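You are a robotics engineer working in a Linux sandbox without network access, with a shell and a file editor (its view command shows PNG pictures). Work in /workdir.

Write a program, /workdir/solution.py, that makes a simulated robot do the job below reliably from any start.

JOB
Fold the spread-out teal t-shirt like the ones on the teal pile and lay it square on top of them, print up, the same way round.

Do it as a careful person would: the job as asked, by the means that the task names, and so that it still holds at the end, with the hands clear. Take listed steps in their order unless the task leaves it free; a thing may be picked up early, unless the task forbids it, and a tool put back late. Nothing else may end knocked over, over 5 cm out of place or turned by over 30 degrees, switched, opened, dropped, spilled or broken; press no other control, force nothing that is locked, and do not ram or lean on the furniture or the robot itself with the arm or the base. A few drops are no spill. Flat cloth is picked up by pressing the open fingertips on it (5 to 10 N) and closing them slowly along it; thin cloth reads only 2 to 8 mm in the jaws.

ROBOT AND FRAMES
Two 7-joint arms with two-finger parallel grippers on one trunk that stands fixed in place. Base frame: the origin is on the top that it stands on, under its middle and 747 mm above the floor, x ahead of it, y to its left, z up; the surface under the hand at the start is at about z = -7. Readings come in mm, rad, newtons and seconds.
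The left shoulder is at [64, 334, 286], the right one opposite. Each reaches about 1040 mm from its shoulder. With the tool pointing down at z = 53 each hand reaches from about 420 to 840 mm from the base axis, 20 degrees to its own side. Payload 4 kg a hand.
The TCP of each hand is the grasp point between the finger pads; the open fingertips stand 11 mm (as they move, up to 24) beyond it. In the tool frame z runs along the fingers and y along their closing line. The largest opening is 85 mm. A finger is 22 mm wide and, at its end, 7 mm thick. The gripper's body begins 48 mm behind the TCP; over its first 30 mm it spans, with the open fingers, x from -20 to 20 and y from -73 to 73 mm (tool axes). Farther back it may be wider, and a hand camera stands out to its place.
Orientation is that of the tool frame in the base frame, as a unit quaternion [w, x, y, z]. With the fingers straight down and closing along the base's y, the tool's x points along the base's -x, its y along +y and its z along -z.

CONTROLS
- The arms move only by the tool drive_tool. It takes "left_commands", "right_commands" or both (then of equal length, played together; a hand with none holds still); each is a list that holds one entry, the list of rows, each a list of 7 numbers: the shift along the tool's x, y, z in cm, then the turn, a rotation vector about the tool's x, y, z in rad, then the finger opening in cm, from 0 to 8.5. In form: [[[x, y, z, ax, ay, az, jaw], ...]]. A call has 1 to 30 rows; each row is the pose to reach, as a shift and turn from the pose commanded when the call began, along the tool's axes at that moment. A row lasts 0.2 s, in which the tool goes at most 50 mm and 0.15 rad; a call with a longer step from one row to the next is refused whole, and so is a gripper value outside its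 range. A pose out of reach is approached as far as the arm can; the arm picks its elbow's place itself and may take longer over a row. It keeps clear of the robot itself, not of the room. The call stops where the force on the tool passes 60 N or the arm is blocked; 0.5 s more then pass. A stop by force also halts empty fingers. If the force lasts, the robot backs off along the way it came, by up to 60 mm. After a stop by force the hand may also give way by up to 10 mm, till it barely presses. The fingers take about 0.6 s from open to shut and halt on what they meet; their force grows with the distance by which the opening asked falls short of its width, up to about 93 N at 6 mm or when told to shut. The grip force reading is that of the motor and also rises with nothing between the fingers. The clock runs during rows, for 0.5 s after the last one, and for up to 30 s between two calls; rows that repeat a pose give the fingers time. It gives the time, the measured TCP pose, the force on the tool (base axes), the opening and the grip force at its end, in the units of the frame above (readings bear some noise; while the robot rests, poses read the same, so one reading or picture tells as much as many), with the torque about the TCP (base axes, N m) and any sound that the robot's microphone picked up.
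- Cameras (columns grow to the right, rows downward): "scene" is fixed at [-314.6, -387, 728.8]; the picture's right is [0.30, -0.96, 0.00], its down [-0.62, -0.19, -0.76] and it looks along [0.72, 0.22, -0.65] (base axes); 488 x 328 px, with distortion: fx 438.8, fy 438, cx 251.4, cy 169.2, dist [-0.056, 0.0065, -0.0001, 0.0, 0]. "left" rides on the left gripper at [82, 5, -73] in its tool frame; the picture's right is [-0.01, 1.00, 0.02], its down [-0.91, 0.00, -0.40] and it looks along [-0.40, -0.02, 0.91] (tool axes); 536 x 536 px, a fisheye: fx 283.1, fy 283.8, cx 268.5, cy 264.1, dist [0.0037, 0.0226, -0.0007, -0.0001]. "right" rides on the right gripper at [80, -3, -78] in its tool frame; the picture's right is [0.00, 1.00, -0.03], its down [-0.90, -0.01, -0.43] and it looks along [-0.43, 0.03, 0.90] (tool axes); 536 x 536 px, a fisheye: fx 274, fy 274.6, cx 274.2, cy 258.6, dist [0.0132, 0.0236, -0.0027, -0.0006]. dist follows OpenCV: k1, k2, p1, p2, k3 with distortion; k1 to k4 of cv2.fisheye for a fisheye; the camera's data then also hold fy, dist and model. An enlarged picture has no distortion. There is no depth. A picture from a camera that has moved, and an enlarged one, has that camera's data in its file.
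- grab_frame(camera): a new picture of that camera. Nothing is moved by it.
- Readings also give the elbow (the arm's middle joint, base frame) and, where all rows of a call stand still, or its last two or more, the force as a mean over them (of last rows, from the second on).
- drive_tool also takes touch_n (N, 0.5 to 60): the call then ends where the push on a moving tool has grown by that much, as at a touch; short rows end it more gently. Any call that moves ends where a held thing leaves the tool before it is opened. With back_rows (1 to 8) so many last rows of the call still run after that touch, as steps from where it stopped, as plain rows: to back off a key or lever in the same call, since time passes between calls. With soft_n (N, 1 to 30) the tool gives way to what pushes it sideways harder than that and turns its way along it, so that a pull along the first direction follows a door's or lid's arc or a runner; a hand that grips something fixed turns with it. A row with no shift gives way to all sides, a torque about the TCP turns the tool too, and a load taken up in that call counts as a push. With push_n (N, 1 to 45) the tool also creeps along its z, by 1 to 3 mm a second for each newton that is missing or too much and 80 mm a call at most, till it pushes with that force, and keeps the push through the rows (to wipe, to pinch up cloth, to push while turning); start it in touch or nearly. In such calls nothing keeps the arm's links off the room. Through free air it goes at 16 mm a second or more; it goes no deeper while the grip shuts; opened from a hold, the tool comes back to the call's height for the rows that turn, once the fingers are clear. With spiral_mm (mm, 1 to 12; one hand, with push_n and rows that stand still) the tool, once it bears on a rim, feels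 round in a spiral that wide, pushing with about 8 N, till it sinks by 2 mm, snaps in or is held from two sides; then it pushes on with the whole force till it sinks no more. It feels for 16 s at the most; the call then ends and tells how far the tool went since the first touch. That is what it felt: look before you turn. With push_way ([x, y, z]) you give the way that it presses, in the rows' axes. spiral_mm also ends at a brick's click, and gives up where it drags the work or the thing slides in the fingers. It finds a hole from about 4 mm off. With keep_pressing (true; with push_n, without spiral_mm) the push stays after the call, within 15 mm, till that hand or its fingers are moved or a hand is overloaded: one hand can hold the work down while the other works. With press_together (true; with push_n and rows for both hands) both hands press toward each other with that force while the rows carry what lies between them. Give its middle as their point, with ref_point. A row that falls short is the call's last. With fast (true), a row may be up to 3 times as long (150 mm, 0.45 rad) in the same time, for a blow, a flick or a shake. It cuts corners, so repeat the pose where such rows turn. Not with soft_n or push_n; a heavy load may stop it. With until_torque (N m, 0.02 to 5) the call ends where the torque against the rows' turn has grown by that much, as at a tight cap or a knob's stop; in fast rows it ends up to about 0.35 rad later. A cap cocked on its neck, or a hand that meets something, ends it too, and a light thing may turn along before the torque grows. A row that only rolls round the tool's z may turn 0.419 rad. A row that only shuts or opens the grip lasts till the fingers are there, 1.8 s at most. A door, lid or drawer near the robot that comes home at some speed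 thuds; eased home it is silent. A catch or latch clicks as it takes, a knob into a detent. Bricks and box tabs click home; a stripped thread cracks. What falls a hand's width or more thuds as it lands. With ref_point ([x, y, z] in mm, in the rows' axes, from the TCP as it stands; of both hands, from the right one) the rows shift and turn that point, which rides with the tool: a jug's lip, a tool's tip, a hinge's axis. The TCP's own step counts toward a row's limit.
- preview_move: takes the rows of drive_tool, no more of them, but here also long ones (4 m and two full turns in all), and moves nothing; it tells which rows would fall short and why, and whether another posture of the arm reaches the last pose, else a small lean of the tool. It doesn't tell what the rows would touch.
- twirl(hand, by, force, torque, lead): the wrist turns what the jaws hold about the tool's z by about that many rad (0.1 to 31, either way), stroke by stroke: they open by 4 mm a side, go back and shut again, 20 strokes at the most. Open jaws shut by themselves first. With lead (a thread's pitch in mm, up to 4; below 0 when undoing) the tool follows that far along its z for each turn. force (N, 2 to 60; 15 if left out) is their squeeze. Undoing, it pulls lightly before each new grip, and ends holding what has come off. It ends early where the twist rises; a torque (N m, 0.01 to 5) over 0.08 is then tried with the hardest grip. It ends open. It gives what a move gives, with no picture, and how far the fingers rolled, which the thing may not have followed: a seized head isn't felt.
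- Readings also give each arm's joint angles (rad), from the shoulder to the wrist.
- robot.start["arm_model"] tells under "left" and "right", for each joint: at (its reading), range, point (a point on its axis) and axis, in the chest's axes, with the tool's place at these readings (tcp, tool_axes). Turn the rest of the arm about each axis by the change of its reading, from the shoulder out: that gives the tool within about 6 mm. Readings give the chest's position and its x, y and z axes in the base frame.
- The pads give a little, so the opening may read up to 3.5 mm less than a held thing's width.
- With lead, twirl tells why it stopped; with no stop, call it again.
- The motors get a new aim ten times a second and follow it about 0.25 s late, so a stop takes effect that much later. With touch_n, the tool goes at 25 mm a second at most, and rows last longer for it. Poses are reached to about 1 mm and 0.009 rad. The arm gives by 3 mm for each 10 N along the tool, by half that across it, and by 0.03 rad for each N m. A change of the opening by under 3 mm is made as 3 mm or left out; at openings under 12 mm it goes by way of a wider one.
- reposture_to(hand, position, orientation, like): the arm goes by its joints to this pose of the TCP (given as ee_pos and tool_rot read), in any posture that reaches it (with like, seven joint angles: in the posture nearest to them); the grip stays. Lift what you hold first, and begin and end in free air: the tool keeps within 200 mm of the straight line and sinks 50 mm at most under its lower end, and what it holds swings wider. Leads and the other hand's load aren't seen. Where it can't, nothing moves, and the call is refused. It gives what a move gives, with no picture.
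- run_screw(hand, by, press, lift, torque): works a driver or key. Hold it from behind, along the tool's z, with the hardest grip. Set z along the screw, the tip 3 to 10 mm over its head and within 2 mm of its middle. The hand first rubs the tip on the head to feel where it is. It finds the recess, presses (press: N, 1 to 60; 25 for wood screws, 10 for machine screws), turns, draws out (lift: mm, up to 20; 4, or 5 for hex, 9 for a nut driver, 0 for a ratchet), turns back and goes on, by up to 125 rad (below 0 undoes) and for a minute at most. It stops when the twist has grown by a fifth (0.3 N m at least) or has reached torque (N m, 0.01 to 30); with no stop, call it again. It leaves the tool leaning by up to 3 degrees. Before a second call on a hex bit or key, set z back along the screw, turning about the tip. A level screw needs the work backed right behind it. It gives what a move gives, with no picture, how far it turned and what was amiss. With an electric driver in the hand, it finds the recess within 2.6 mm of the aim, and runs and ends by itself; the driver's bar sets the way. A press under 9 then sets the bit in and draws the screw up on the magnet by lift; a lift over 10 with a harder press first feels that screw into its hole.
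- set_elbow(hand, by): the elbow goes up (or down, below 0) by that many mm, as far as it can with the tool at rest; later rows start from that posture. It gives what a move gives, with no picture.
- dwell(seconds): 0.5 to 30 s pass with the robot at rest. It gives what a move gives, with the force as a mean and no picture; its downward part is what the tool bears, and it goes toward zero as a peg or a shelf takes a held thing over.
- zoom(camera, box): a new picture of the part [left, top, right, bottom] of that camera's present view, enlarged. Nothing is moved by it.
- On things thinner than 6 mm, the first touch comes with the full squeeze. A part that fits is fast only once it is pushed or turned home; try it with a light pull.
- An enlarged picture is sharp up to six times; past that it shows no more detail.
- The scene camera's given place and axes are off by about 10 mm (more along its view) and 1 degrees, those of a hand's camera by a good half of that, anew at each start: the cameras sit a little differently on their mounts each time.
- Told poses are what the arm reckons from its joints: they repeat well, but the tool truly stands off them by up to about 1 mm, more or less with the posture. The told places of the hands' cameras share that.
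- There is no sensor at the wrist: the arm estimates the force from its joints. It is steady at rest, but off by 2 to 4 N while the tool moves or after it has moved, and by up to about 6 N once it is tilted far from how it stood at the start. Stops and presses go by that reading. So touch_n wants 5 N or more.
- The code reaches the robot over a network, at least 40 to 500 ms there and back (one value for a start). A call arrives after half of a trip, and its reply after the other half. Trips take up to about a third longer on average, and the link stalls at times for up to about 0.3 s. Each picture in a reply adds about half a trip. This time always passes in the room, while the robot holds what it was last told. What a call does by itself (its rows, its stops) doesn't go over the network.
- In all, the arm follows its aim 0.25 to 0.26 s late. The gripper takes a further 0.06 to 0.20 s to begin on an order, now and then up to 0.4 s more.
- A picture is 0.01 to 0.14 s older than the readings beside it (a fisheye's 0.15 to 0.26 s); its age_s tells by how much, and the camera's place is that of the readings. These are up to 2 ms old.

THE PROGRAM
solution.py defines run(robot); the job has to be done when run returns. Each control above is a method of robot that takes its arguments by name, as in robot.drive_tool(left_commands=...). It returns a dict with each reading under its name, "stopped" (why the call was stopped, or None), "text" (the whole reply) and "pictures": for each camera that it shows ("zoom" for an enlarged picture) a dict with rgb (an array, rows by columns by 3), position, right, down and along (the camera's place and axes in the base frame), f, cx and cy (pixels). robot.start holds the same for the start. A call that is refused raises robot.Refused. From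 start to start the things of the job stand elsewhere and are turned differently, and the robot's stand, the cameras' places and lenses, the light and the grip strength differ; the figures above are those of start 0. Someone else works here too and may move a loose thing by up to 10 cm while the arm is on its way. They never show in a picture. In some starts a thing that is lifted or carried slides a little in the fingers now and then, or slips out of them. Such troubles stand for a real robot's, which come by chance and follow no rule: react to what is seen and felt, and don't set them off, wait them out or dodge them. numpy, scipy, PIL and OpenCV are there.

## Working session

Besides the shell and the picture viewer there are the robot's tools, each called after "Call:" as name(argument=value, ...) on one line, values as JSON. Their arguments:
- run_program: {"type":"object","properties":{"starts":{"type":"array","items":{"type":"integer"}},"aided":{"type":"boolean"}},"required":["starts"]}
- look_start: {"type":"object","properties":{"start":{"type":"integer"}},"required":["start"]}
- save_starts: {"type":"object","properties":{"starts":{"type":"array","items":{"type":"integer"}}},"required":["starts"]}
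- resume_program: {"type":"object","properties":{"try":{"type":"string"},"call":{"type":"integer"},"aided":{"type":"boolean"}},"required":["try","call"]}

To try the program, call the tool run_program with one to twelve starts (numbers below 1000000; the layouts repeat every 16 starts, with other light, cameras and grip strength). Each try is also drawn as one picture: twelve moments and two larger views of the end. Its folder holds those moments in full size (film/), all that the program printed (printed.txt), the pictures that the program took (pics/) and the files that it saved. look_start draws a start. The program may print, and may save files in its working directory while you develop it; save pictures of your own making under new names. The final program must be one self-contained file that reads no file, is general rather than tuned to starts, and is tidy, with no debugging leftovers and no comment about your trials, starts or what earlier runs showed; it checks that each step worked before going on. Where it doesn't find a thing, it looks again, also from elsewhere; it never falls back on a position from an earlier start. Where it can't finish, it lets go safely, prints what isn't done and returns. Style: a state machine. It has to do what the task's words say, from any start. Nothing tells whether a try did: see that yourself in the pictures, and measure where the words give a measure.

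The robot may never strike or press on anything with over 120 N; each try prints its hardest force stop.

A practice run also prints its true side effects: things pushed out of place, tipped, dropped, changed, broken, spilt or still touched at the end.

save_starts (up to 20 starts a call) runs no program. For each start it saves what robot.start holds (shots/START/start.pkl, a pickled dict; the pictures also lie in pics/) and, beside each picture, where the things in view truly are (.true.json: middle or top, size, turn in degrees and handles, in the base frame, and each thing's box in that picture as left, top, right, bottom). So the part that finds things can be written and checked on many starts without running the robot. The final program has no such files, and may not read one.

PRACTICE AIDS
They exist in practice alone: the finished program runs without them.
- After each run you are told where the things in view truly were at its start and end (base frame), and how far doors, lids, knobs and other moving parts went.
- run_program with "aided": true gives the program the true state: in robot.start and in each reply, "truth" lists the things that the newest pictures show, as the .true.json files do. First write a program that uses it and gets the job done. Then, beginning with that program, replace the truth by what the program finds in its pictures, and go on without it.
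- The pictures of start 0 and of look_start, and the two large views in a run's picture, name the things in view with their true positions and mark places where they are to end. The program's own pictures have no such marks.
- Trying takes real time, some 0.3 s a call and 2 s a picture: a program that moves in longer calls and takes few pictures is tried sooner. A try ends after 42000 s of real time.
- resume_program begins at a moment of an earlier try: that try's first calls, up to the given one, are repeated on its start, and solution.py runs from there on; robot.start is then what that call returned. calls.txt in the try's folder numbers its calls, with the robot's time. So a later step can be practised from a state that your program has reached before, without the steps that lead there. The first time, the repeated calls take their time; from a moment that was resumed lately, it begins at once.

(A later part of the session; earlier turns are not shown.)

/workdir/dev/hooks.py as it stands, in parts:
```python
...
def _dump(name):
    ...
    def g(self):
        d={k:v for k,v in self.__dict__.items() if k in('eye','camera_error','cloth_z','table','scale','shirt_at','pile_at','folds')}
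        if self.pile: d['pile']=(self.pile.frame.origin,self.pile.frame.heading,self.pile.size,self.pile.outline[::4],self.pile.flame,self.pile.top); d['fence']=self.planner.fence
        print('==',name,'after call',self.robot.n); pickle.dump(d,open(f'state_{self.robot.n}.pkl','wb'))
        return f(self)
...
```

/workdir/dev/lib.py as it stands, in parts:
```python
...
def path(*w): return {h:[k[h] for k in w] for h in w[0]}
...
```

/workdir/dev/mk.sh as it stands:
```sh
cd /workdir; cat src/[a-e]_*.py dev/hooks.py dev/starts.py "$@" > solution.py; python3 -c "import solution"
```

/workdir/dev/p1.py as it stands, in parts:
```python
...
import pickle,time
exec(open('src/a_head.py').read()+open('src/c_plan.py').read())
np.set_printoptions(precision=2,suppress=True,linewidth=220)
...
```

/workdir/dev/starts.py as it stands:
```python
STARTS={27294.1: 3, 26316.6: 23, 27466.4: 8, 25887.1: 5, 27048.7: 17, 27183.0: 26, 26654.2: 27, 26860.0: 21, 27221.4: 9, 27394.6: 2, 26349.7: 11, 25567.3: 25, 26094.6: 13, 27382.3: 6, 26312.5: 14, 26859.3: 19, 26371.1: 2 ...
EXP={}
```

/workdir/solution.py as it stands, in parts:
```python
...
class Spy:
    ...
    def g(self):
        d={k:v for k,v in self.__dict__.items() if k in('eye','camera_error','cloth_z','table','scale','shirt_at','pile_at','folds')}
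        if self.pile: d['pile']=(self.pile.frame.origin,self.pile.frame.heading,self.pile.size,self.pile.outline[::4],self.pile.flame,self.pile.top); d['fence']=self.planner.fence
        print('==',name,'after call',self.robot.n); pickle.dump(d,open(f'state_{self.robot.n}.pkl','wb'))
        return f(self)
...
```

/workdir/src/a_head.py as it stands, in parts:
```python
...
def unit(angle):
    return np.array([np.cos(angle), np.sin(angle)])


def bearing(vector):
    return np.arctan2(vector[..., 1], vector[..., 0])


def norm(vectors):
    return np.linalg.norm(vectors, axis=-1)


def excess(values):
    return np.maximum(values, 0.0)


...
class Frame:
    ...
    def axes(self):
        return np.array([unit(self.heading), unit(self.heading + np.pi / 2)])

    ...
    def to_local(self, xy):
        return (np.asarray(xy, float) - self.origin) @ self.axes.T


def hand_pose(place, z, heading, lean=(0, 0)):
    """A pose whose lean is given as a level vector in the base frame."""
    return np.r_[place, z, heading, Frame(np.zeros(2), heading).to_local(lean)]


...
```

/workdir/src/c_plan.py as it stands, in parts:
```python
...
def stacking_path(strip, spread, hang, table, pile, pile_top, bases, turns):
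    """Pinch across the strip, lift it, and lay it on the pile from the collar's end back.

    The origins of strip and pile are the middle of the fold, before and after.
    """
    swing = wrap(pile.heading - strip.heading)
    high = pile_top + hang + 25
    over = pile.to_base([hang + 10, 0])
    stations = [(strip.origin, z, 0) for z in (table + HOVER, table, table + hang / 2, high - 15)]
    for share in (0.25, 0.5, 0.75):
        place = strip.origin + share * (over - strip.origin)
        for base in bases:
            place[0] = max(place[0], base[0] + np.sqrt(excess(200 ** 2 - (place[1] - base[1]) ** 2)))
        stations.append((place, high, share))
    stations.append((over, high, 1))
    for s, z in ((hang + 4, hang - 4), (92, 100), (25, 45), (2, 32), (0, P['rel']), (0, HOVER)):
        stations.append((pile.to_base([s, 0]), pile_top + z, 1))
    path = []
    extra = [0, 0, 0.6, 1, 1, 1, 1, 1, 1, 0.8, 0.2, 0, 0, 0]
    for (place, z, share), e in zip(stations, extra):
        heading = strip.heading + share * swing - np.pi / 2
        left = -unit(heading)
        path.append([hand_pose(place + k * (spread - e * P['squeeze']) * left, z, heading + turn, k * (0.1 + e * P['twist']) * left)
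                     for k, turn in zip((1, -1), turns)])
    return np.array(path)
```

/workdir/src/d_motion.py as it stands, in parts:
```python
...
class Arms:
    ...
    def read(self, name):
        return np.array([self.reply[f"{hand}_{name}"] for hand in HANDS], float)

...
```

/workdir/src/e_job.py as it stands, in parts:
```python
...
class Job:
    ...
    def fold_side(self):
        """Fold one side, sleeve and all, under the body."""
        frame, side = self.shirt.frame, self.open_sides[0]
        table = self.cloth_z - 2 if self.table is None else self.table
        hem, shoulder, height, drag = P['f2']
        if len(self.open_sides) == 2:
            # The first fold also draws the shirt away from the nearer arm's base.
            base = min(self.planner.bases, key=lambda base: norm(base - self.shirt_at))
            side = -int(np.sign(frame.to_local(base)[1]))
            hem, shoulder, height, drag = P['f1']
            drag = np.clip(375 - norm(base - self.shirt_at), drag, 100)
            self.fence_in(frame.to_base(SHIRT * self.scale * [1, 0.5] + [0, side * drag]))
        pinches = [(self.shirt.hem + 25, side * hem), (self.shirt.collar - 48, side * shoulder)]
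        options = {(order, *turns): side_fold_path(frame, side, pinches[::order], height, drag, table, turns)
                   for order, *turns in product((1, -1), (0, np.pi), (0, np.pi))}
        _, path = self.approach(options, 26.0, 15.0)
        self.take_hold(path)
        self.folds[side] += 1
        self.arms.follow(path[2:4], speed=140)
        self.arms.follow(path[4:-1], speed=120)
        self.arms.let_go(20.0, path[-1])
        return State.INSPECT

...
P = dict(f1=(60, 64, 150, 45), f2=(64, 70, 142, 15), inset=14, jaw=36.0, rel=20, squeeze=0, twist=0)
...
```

```bash
cd /workdir && python3 - <<'EOF'
p='src/c_plan.py'; s=open(p).read()
a=s.index("        path.append([hand_pose(place + k")
s=s[:a]+'''        # The arm that reaches across stays in front of the bases.
        ahead = np.outer(norm(bases - place) > 450, [excess(bases[0, 0] + 130 - place[0]) / 330, 0])
        path.append([hand_pose(place + k * (spread - e * P['squeeze']) * left, z, heading + turn, k * (0.1 + e * P['twist']) * left + lean)
                     for k, turn, lean in zip((1, -1), turns, ahead)])
    return np.array(path)
'''
open(p,'w').write(s)
p='src/e_job.py'; s=open(p).read()
s=s.replace("""            side = -int(np.sign(frame.to_local(base)[1]))
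""","""            away = unit(bearing(self.shirt_at - base)) @ frame.axes[1]
            side = 1 if away > 0 else -1
""").replace("drag = np.clip(375 - norm(base - self.shirt_at), drag, 100)","drag += abs(away) * np.clip(335 - norm(base - self.shirt_at), 0, 60)")
open(p,'w').write(s)
EOF
python3 dev/fake.py 0 4 9 10 14 | sed -E 's/ [0-9.]+s / /g'
cat > dev/x.py <<'EOF'
EXP={0:dict(),1:dict(),2:dict(twist=.15),3:dict(twist=.15),4:dict(),5:dict(twist=.3),6:dict(squeeze=10),9:dict(squeeze=10),
 10:dict(jaw=44.),11:dict(jaw=44.,inset=8),12:dict(inset=8),14:dict(jaw=44.)}
EOF
sh dev/mk.sh dev/x.py
```

```text
start 0 [18 Rfence@0:38][18 ][18 ]
  plan (-1, 0) 0.2 [30 ] path:  lean [-0.  0.] [-0.    0.2   0.    0.16] [27 ]
  plan (1, 0) 0.0 [24 ] path:  lean [0. 0.] [-0.  -0.2 -0.  -0.2] [24 ]
  plan [0 0] 3.7 [30 arms@17:5] path:  lean [-0.35  0.16] [-0.3   0.25  0.16 -0.04] [18 ]

start 4 [25 Lfence@0:76 Rfence@0:144 Rastray@0:44][18 ][18 ]
  plan (-1, 0) 0.5 [30 ] path:  lean [-0.01  0.  ] [-0.03  0.15  0.    0.15] [24 ]
  plan (1, 0) 0.0 [18 ] path:  lean [0. 0.] [ 0.  -0.2  0.  -0.2] [18 ]
  plan [0 0] 4.6 [24 arms@17:5] path:  lean [-0.39  0.11] [-0.41  0.52  0.11 -0.01] [33 ]

start 9 [18 Rfence@0:9][18 ][18 ]
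  plan (-1, 3.141592653589793) 4.2 [18 ] path:  lean [-0.    0.39] [ 0.   -0.2   0.23  0.16] [36 Lroll@9:5]
  plan (-1, 3.141592653589793) 4.8 [36 ] path:  lean [-0.04  0.43] [-0.01  0.2   0.34 -0.36] [36 Lroll@8:3]
  plan [0 0] 3.2 [18 arms@17:5] path:  lean [-0.28  0.23] [-0.26  0.2   0.22 -0.03] [18 ]

start 10 [35 Lfence@0:23][18 ][18 ]
  plan (1, 0) 4.2 [36 ] path:  lean [0.37 0.  ] [ 0.21 -0.22 -0.   -0.2 ] [18 ]
  plan (-1, 0) 5.4 [30 arms@17:5] path:  lean [-0.07  0.26] [-0.08  0.18  0.28  0.26] [24 arms@0:4]
  plan [3.14 3.14] 11.8 [24 arms@17:5] path: Lmast@12:3 Llow@12:5 Rnear@12:4 Rastray@12:4 arms@12:5 lean [ 0.48 -0.02] [ 0.54 -0.55  0.11  0.37] [42 Rfence@6:4]

start 14 [18 ][18 ][18 ]
  plan (-1, 3.141592653589793) 4.4 [18 ] path:  lean [-0.02  0.41] [-0.01 -0.2   0.24  0.17] [36 Lroll@8:5]
  plan (-1, 3.141592653589793) 4.9 [36 Lfence@1:3] path:  lean [-0.04  0.44] [-0.02  0.2   0.31 -0.38] [36 Lroll@9:3]
  plan [0 0] 4.4 [18 arms@17:6] path:  lean [-0.3   0.21] [-0.33  0.09  0.2   0.  ] [18 ]
```

```bash
cd /workdir && sh dev/mk.sh dev/x.py; tail -3 solution.py | cut -c1-200
```

```text
EXP={}
EXP={0:dict(),1:dict(),2:dict(twist=.15),3:dict(twist=.15),4:dict(),5:dict(twist=.3),6:dict(squeeze=10),9:dict(squeeze=10),
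 10:dict(jaw=44.),11:dict(jaw=44.,inset=8),12:dict(inset=8),14:dict(jaw=44.)}
```

Call:
run_program(starts=[0,1,2,3,4,5,6,9,10,11,12,14], aided=true)

```text
start 0: the program ran to its end; ended at 52 s after 26 calls; force stops 0; side effects: none; picture: runs/014_start0/film.png
truly, at the start (base frame, mm): teal t-shirt middle [250.0, -95.0, -4.0], its own corners (two of the hem, then the upper outer ends) [[103.0, 78.0, -5.0], [42.0, -184.0, -2.0], [288.0, -318.0, -4.0], [383.0, 89.0, -4.0]], the middle of its top edge [407.0, -131.0, -5.0], 100% lying open; folded teal t-shirt middle [221.0, -523.0, 23.0], turned -83.0 degrees; folded teal t-shirt middle [219.0, -533.0, 3.0], turned -85.0 degrees
truly, at the end (base frame, mm): teal t-shirt middle [250.0, -95.0, -4.0], its own corners (two of the hem, then the upper outer ends) [[103.0, 78.0, -5.0], [42.0, -184.0, -2.0], [288.0, -318.0, -4.0], [383.0, 89.0, -4.0]], the middle of its top edge [407.0, -131.0, -5.0], 100% lying open; folded teal t-shirt middle [221.0, -523.0, 23.0], turned -83.0 degrees; folded teal t-shirt middle [219.0, -533.0, 3.0], turned -85.0 degrees
FAILED AttributeError("'Planner' object has no attribute 'fence'")

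start 1: the program ran to its end; ended at 51 s after 23 calls; force stops 0; side effects: none; picture: runs/014_start1/film.png
truly, at the start (base frame, mm): teal t-shirt middle [274.0, -96.0, -5.0], its own corners (two of the hem, then the upper outer ends) [[58.0, -164.0, -6.0], [276.0, -322.0, -3.0], [495.0, -148.0, -5.0], [157.0, 98.0, -5.0]], the middle of its top edge [369.0, 34.0, -6.0], 100% lying open; folded teal t-shirt middle [384.0, -491.0, 22.0], turned -58.0 degrees; pigment bottle middle [497.0, -756.0, 44.0], turned -65.0 degrees; folded teal t-shirt middle [386.0, -501.0, 2.0], turned -61.0 degrees
truly, at the end (base frame, mm): teal t-shirt middle [274.0, -96.0, -5.0], its own corners (two of the hem, then the upper outer ends) [[58.0, -164.0, -6.0], [276.0, -322.0, -3.0], [495.0, -148.0, -5.0], [157.0, 98.0, -5.0]], the middle of its top edge [369.0, 34.0, -6.0], 100% lying open; folded teal t-shirt middle [384.0, -491.0, 22.0], turned -58.0 degrees; folded teal t-shirt middle [386.0, -501.0, 2.0], turned -61.0 degrees; pigment bottle middle [497.0, -756.0, 44.0], turned -65.0 degrees
FAILED AttributeError("'Planner' object has no attribute 'fence'")

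start 2: the program ran to its end; ended at 47 s after 26 calls; force stops 0; side effects: none; picture: runs/014_start2/film.png
truly, at the start (base frame, mm): teal t-shirt middle [253.0, -138.0, 2.0], its own corners (two of the hem, then the upper outer ends) [[100.0, 29.0, 2.0], [48.0, -235.0, 4.0], [298.0, -360.0, 2.0], [379.0, 50.0, 2.0]], the middle of its top edge [411.0, -170.0, 1.0], 100% lying open; folded teal t-shirt middle [204.0, -535.0, 30.0], turned -84.0 degrees; folded teal t-shirt middle [202.0, -545.0, 9.0], turned -86.0 degrees; large beaker middle [286.0, 265.0, 48.0], turned -61.0 degrees
truly, at the end (base frame, mm): teal t-shirt middle [253.0, -138.0, 2.0], its own corners (two of the hem, then the upper outer ends) [[100.0, 29.0, 2.0], [48.0, -235.0, 4.0], [298.0, -360.0, 2.0], [379.0, 50.0, 2.0]], the middle of its top edge [411.0, -170.0, 1.0], 100% lying open; folded teal t-shirt middle [204.0, -535.0, 30.0], turned -84.0 degrees; folded teal t-shirt middle [202.0, -545.0, 9.0], turned -86.0 degrees; large beaker middle [286.0, 265.0, 48.0], turned -61.0 degrees
FAILED AttributeError("'Planner' object has no attribute 'fence'")

start 3: the program ran to its end; ended at 67 s after 36 calls; force stops 0; side effects: none; picture: runs/014_start3/film.png
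truly, at the start (base frame, mm): teal t-shirt middle [274.0, -64.0, -4.0], its own corners (two of the hem, then the upper outer ends) [[68.0, 30.0, -5.0], [125.0, -233.0, -2.0], [404.0, -249.0, -4.0], [316.0, 159.0, -4.0]], the middle of its top edge [431.0, -30.0, -5.0], 100% lying open; kitchen roll middle [569.0, -601.0, 108.0], turned -107.0 degrees; folded teal t-shirt middle [264.0, -435.0, 23.0], turned -79.0 degrees; folded teal t-shirt middle [263.0, -445.0, 3.0], turned -81.0 degrees
truly, at the end (base frame, mm): teal t-shirt middle [274.0, -64.0, -4.0], its own corners (two of the hem, then the upper outer ends) [[68.0, 30.0, -5.0], [125.0, -233.0, -2.0], [404.0, -249.0, -4.0], [316.0, 159.0, -4.0]], the middle of its top edge [431.0, -30.0, -5.0], 100% lying open; folded teal t-shirt middle [264.0, -435.0, 23.0], turned -79.0 degrees; folded teal t-shirt middle [263.0, -445.0, 3.0], turned -81.0 degrees; kitchen roll middle [569.0, -601.0, 108.0], turned -107.0 degrees
FAILED AttributeError("'Planner' object has no attribute 'fence'")

start 4: the program ran to its end; ended at 62 s after 29 calls; force stops 0; side effects: none; picture: runs/014_start4/film.png
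truly, at the start (base frame, mm): teal t-shirt middle [238.0, -142.0, 1.0], its own corners (two of the hem, then the upper outer ends) [[123.0, 52.0, 0.0], [18.0, -196.0, 3.0], [238.0, -369.0, 1.0], [400.0, 17.0, 1.0]], the middle of its top edge [387.0, -205.0, 0.0], 100% lying open; large beaker middle [371.0, -687.0, 47.0], turned 26.0 degrees; folded teal t-shirt middle [110.0, -519.0, 28.0], turned -98.0 degrees; folded teal t-shirt middle [105.0, -527.0, 8.0], turned -101.0 degrees
truly, at the end (base frame, mm): teal t-shirt middle [238.0, -142.0, 1.0], its own corners (two of the hem, then the upper outer ends) [[123.0, 52.0, 0.0], [18.0, -196.0, 3.0], [238.0, -369.0, 1.0], [400.0, 17.0, 1.0]], the middle of its top edge [387.0, -205.0, 0.0], 100% lying open; folded teal t-shirt middle [110.0, -519.0, 28.0], turned -98.0 degrees; folded teal t-shirt middle [105.0, -527.0, 8.0], turned -101.0 degrees; large beaker middle [371.0, -687.0, 47.0], turned 26.0 degrees
FAILED AttributeError("'Planner' object has no attribute 'fence'")

start 5: the program ran to its end; ended at 49 s after 25 calls; force stops 0; side effects: none; picture: runs/014_start5/film.png
truly, at the start (base frame, mm): teal t-shirt middle [245.0, -82.0, 2.0], its own corners (two of the hem, then the upper outer ends) [[30.0, -153.0, 1.0], [251.0, -308.0, 4.0], [466.0, -130.0, 3.0], [124.0, 110.0, 3.0]], the middle of its top edge [337.0, 50.0, 1.0], 100% lying open; folded teal t-shirt middle [417.0, -434.0, 30.0], turned -49.0 degrees; folded teal t-shirt middle [420.0, -443.0, 9.0], turned -51.0 degrees; spray bottle middle [696.0, -287.0, 134.0], turned 105.0 degrees; kitchen roll middle [758.0, -464.0, 114.0], turned 115.0 degrees
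truly, at the end (base frame, mm): teal t-shirt middle [245.0, -82.0, 2.0], its own corners (two of the hem, then the upper outer ends) [[30.0, -153.0, 1.0], [251.0, -308.0, 4.0], [466.0, -130.0, 3.0], [124.0, 110.0, 3.0]], the middle of its top edge [337.0, 50.0, 1.0], 100% lying open; folded teal t-shirt middle [417.0, -434.0, 30.0], turned -49.0 degrees; folded teal t-shirt middle [420.0, -443.0, 9.0], turned -51.0 degrees; kitchen roll middle [758.0, -464.0, 114.0], turned 115.0 degrees; spray bottle middle [696.0, -287.0, 134.0], turned 105.0 degrees
FAILED AttributeError("'Planner' object has no attribute 'fence'")

start 6: the program ran to its end; ended at 60 s after 33 calls; force stops 0; side effects: none; picture: runs/014_start6/film.png
truly, at the start (base frame, mm): teal t-shirt middle [274.0, -159.0, 0.0], its own corners (two of the hem, then the upper outer ends) [[60.0, -85.0, 0.0], [141.0, -342.0, 2.0], [421.0, -331.0, 1.0], [295.0, 67.0, 1.0]], the middle of its top edge [428.0, -110.0, 0.0], 100% lying open; spray bottle middle [591.0, -521.0, 133.0], turned -153.0 degrees; large beaker middle [518.0, -667.0, 47.0], turned 110.0 degrees; folded teal t-shirt middle [225.0, -512.0, 28.0], turned -83.0 degrees; folded teal t-shirt middle [223.0, -522.0, 8.0], turned -86.0 degrees
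truly, at the end (base frame, mm): teal t-shirt middle [274.0, -159.0, 0.0], its own corners (two of the hem, then the upper outer ends) [[60.0, -85.0, 0.0], [141.0, -342.0, 2.0], [421.0, -331.0, 1.0], [295.0, 67.0, 1.0]], the middle of its top edge [428.0, -110.0, 0.0], 100% lying open; folded teal t-shirt middle [225.0, -512.0, 28.0], turned -83.0 degrees; folded teal t-shirt middle [223.0, -522.0, 8.0], turned -86.0 degrees; large beaker middle [518.0, -667.0, 47.0], turned 110.0 degrees; spray bottle middle [591.0, -521.0, 133.0], turned -153.0 degrees
FAILED AttributeError("'Planner' object has no attribute 'fence'")

start 9: the program ran to its end; ended at 61 s after 26 calls; force stops 0; side effects: none; picture: runs/014_start9/film.png
truly, at the start (base frame, mm): teal t-shirt middle [230.0, -115.0, -6.0], its own corners (two of the hem, then the upper outer ends) [[8.0, -158.0, -6.0], [206.0, -340.0, -4.0], [443.0, -191.0, -5.0], [135.0, 91.0, -5.0]], the middle of its top edge [339.0, 4.0, -6.0], 100% lying open; folded teal t-shirt middle [335.0, -471.0, 22.0], turned -54.0 degrees; folded teal t-shirt middle [337.0, -480.0, 2.0], turned -57.0 degrees; kitchen roll middle [652.0, -316.0, 107.0], turned 41.0 degrees
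truly, at the end (base frame, mm): teal t-shirt middle [230.0, -115.0, -6.0], its own corners (two of the hem, then the upper outer ends) [[8.0, -158.0, -6.0], [206.0, -340.0, -4.0], [443.0, -191.0, -5.0], [135.0, 91.0, -5.0]], the middle of its top edge [339.0, 4.0, -6.0], 100% lying open; folded teal t-shirt middle [335.0, -471.0, 22.0], turned -54.0 degrees; folded teal t-shirt middle [337.0, -480.0, 2.0], turned -57.0 degrees; kitchen roll middle [652.0, -316.0, 107.0], turned 41.0 degrees
FAILED AttributeError("'Planner' object has no attribute 'fence'")

start 10: the program ran to its end; ended at 69 s after 31 calls; force stops 0; side effects: none; picture: runs/014_start10/film.png
truly, at the start (base frame, mm): teal t-shirt middle [294.0, 199.0, -3.0], its own corners (two of the hem, then the upper outer ends) [[156.0, 378.0, -3.0], [83.0, 119.0, -1.0], [322.0, -26.0, -2.0], [435.0, 376.0, -2.0]], the middle of its top edge [449.0, 155.0, -3.0], 100% lying open; folded teal t-shirt middle [100.0, -168.0, 25.0], turned -102.0 degrees; folded teal t-shirt middle [95.0, -176.0, 5.0], turned -105.0 degrees
truly, at the end (base frame, mm): teal t-shirt middle [294.0, 199.0, -3.0], its own corners (two of the hem, then the upper outer ends) [[156.0, 378.0, -3.0], [83.0, 119.0, -1.0], [322.0, -26.0, -2.0], [435.0, 376.0, -2.0]], the middle of its top edge [449.0, 155.0, -3.0], 100% lying open; folded teal t-shirt middle [100.0, -168.0, 25.0], turned -102.0 degrees; folded teal t-shirt middle [95.0, -176.0, 5.0], turned -105.0 degrees
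FAILED AttributeError("'Planner' object has no attribute 'fence'")

start 11: the program ran to its end; ended at 54 s after 30 calls; force stops 0; side effects: none; picture: runs/014_start11/film.png
truly, at the start (base frame, mm): teal t-shirt middle [279.0, -6.0, 2.0], its own corners (two of the hem, then the upper outer ends) [[79.0, 100.0, 2.0], [120.0, -166.0, 4.0], [398.0, -199.0, 3.0], [334.0, 214.0, 3.0]], the middle of its top edge [439.0, 19.0, 2.0], 100% lying open; folded teal t-shirt middle [266.0, -409.0, 30.0], turned -75.0 degrees; folded teal t-shirt middle [266.0, -418.0, 10.0], turned -77.0 degrees; spray bottle middle [567.0, -590.0, 135.0], turned 94.0 degrees
truly, at the end (base frame, mm): teal t-shirt middle [279.0, -6.0, 2.0], its own corners (two of the hem, then the upper outer ends) [[79.0, 100.0, 2.0], [120.0, -166.0, 4.0], [398.0, -199.0, 3.0], [334.0, 214.0, 3.0]], the middle of its top edge [439.0, 19.0, 2.0], 100% lying open; folded teal t-shirt middle [266.0, -409.0, 30.0], turned -75.0 degrees; folded teal t-shirt middle [266.0, -418.0, 10.0], turned -77.0 degrees; spray bottle middle [567.0, -590.0, 135.0], turned 94.0 degrees
FAILED AttributeError("'Planner' object has no attribute 'fence'")

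start 12: the program ran to its end; ended at 59 s after 33 calls; force stops 0; side effects: none; picture: runs/014_start12/film.png
truly, at the start (base frame, mm): teal t-shirt middle [276.0, -145.0, -4.0], its own corners (two of the hem, then the upper outer ends) [[64.0, -224.0, -4.0], [289.0, -371.0, -2.0], [499.0, -187.0, -3.0], [149.0, 42.0, -3.0]], the middle of its top edge [364.0, -11.0, -4.0], 100% lying open; folded teal t-shirt middle [414.0, -492.0, 24.0], turned -55.0 degrees; folded teal t-shirt middle [417.0, -501.0, 4.0], turned -57.0 degrees; spray bottle middle [728.0, -321.0, 129.0], turned 85.0 degrees
truly, at the end (base frame, mm): teal t-shirt middle [276.0, -145.0, -4.0], its own corners (two of the hem, then the upper outer ends) [[64.0, -224.0, -4.0], [289.0, -371.0, -2.0], [499.0, -187.0, -3.0], [149.0, 42.0, -3.0]], the middle of its top edge [364.0, -11.0, -4.0], 100% lying open; folded teal t-shirt middle [414.0, -492.0, 24.0], turned -55.0 degrees; folded teal t-shirt middle [417.0, -501.0, 4.0], turned -57.0 degrees; spray bottle middle [728.0, -321.0, 129.0], turned 85.0 degrees
FAILED AttributeError("'Planner' object has no attribute 'fence'")

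start 14: the program ran to its end; ended at 54 s after 26 calls; force stops 0; side effects: none; picture: runs/014_start14/film.png
truly, at the start (base frame, mm): teal t-shirt middle [225.0, -115.0, -6.0], its own corners (two of the hem, then the upper outer ends) [[5.0, -169.0, -7.0], [212.0, -341.0, -4.0], [441.0, -181.0, -6.0], [120.0, 86.0, -6.0]], the middle of its top edge [327.0, 9.0, -7.0], 100% lying open; folded teal t-shirt middle [390.0, -467.0, 21.0], turned -56.0 degrees; folded teal t-shirt middle [393.0, -476.0, 1.0], turned -59.0 degrees
truly, at the end (base frame, mm): teal t-shirt middle [225.0, -115.0, -6.0], its own corners (two of the hem, then the upper outer ends) [[5.0, -169.0, -7.0], [212.0, -341.0, -4.0], [441.0, -181.0, -6.0], [120.0, 86.0, -6.0]], the middle of its top edge [327.0, 9.0, -7.0], 100% lying open; folded teal t-shirt middle [390.0, -467.0, 21.0], turned -56.0 degrees; folded teal t-shirt middle [393.0, -476.0, 1.0], turned -59.0 degrees; large beaker middle [264.0, 406.0, 40.0], turned -77.0 degrees
FAILED AttributeError("'Planner' object has no attribute 'fence'")
```

```bash
cd /workdir && sed -i "s/d\['fence'\]=self.planner.fence/d['places']=self.places/" dev/hooks.py && for d in runs/014_*; do echo $d $(grep -c TRUTH $d/log.txt) $(grep -E "^CAL" $d/log.txt | sed 's/.*\] \(.*\) \[/\1 [/' | cut -c1-50) $(grep -E "^PILE" $d/log.txt| cut -c1-100); grep -E '!!|REFUSED' $d/log.txt | cut -c1-150 | sort | uniq -c; done; sh dev/mk.sh dev/x.py; grep -n "planner.fence" solution.py
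```

```text
runs/014_start0 7 -3.451211006543464 [0.98 0.979] 2.167099256379804 PILE [ 219.084 -523.526] 7.752429425301694 [172.154 160.27 ] [-25.764 6.263] 30.12194026729273
      5    !! right hand out of reach, approached as far as the arm can: row 1
runs/014_start1 7 -0.8996722662453344 [0.98 0.98] 1.7670609913929993 PILE [ 383.922 -492.975] 32.60946198821838 [172.319 160.477] [-26.187 7.129] 30.30668185347668
      2    !! right hand out of reach, approached as far as the arm can: row 1
runs/014_start10 7 -3.4730113654193384 [0.978 0.977] 1.68025418843540 PILE [ 96.768 -168.748] -13.587550916608881 [172.88 162.205] [-25.347 5.934] 30.283225003154655
      7    !! left hand out of reach, approached as far as the arm can: row 1
      1    !! right hand out of reach, approached as far as the arm can: row 1
runs/014_start11 8 -5.274946587064679 [0.979 0.978] 1.516640549116203 PILE [ 264.103 -410.042] 17.18980682068425 [171.336 162.302] [-25.442 9.489] 30.409364995743882
      2    !! left hand out of reach, approached as far as the arm can: row 1
      4    !! right hand out of reach, approached as far as the arm can: row 1
runs/014_start12 7 2.4456479161102833 [0.977 0.975] 1.788977277989499 PILE [ 414.324 -494.25 ] 35.768971123175184 [172.013 160.965] [-26.325 7. ] 32.457290893336776
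      7    !! left hand out of reach, approached as far as the arm can: row 1
      4    !! right hand out of reach, approached as far as the arm can: row 1
runs/014_start14 7 1.2130415417377158 [0.974 0.974] 1.633203044655241 PILE [ 390.089 -468.309] 34.13732370038518 [171.233 159.484] [-26.011 6.737] 31.678721081695723
      4    !! right hand out of reach, approached as far as the arm can: row 1
runs/014_start2 7 -2.8277574101754928 [0.988 0.99 ] 1.51524117579954 PILE [ 201.842 -537.164] 7.053262391552516 [174.451 162.392] [-25.849 7.216] 30.173050495074055
      5    !! right hand out of reach, approached as far as the arm can: row 1
runs/014_start3 8 0.6838303114126721 [0.98 0.98] 1.466807111949826 PILE [ 263.752 -436.765] 11.467182083418777 [171.992 160.341] [-26.605 6.996] 33.33542305597797
      8    !! left hand out of reach, approached as far as the arm can: row 1
      3    !! right hand out of reach, approached as far as the arm can: row 1
runs/014_start4 8 1.4354756306861165 [0.984 0.986] 2.463903015171292 PILE [ 105.837 -516.41 ] -9.175374317215967 [171.981 159.915] [-24.779 6.73 ] 40.12990961259402
      3    !! right hand out of reach, approached as far as the arm can: row 1
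runs/014_start5 7 6.185087006166282 [0.98 0.98] 1.6351678582466278 PILE [ 416.116 -435.566] 41.578933238018436 [172.334 160.098] [-25.849 6.91 ] 38.25012547914643
      3    !! right hand out of reach, approached as far as the arm can: row 1
runs/014_start6 7 0.8818932381136819 [0.98 0.98] 1.4079158181228024 PILE [ 223.872 -514.04 ] 7.51127484237505 [172.912 161.408] [-26.339 6.911] 31.84325204746017
      7    !! left hand out of reach, approached as far as the arm can: row 1
      5    !! right hand out of reach, approached as far as the arm can: row 1
runs/014_start9 7 -1.047800856781522 [0.975 0.976] 1.616326736887102 PILE [ 334.627 -472.618] 36.55665684958099 [171.543 160.486] [-26.581 7.323] 30.241933348197083
      4    !! right hand out of reach, approached as far as the arm can: row 1
```

```bash
cd /workdir && cat > dev/lg.sh <<'EOF'
grep -v -E "TRUTH|TPILE" $1/log.txt | sed -E 's/ Fz[-0-9.]+ w[0-9.]+ g[0-9.]+//g; s/ r[0-9]+ / /; s/out of reach, approached as far as the arm can//' | cut -c1-170
EOF
sh dev/lg.sh runs/014_start6 | head -14; grep -c "places'\]" solution.py
```

```text
PARAM 6 {'f1': (60, 64, 150, 45), 'f2': (64, 70, 142, 15), 'inset': 14, 'jaw': 36.0, 'rel': 20, 'squeeze': 10, 'twist': 0}
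#1 follow<travel t5.7 [210,176,363] q[0.4,-0.2,-0.3,1.9,-0.1,1.5,1.9] | [333,-101,362] q[0.6,0.1,-0.1,1.6,0.0,1.5,-2.2]
#2 raise_elbows<travel t6.8 [210,176,363] q[0.4,-0.2,-0.3,1.9,-0.1,1.5,1.9] | [334,-102,362] q[0.6,0.1,-0.1,1.6,0.0,1.5,-2.2]
   !! left hand : row 1
#5 follow<travel t13.0 [210,176,363] q[0.4,-0.2,-0.3,1.9,-0.1,1.5,1.9] | [225,-474,362] q[0.0,-0.3,0.5,1.9,0.1,1.5,-1.1]
#6 raise_elbows<travel t14.1 [210,176,363] q[0.4,-0.2,-0.3,1.9,-0.1,1.5,1.9] | [226,-474,362] q[0.0,-0.3,0.5,1.9,0.1,1.5,-1.1]
   !! left hand : row 1
#7 raise_elbows<travel t15.9 [210,176,363] q[0.4,-0.2,-0.3,1.9,-0.1,1.5,1.9] | [226,-474,362] q[-0.4,-0.2,0.3,1.9,0.1,1.5,-0.9]
   !! right hand : row 1
#10 follow<travel t22.0 [210,176,363] q[0.4,-0.2,-0.3,1.9,-0.1,1.5,1.9] | [269,-113,363] q[0.3,-0.0,-0.5,1.7,-0.0,1.5,-1.4]
#11 raise_elbows<travel t23.0 [210,176,363] q[0.4,-0.2,-0.3,1.9,-0.1,1.5,1.9] | [270,-113,363] q[0.3,-0.0,-0.5,1.7,-0.0,1.5,-1.4]
   !! left hand : row 1
#14 follow<travel t29.1 [210,176,363] q[0.4,-0.2,-0.3,1.9,-0.1,1.5,1.9] | [144,-213,362] q[0.2,-0.5,-0.3,2.0,-0.1,1.6,-1.2]
#15 raise_elbows<travel t30.2 [210,176,363] q[0.4,-0.2,-0.3,1.9,-0.1,1.5,1.9] | [144,-213,362] q[0.2,-0.5,-0.3,2.0,-0.1,1.6,-1.2]
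1
```

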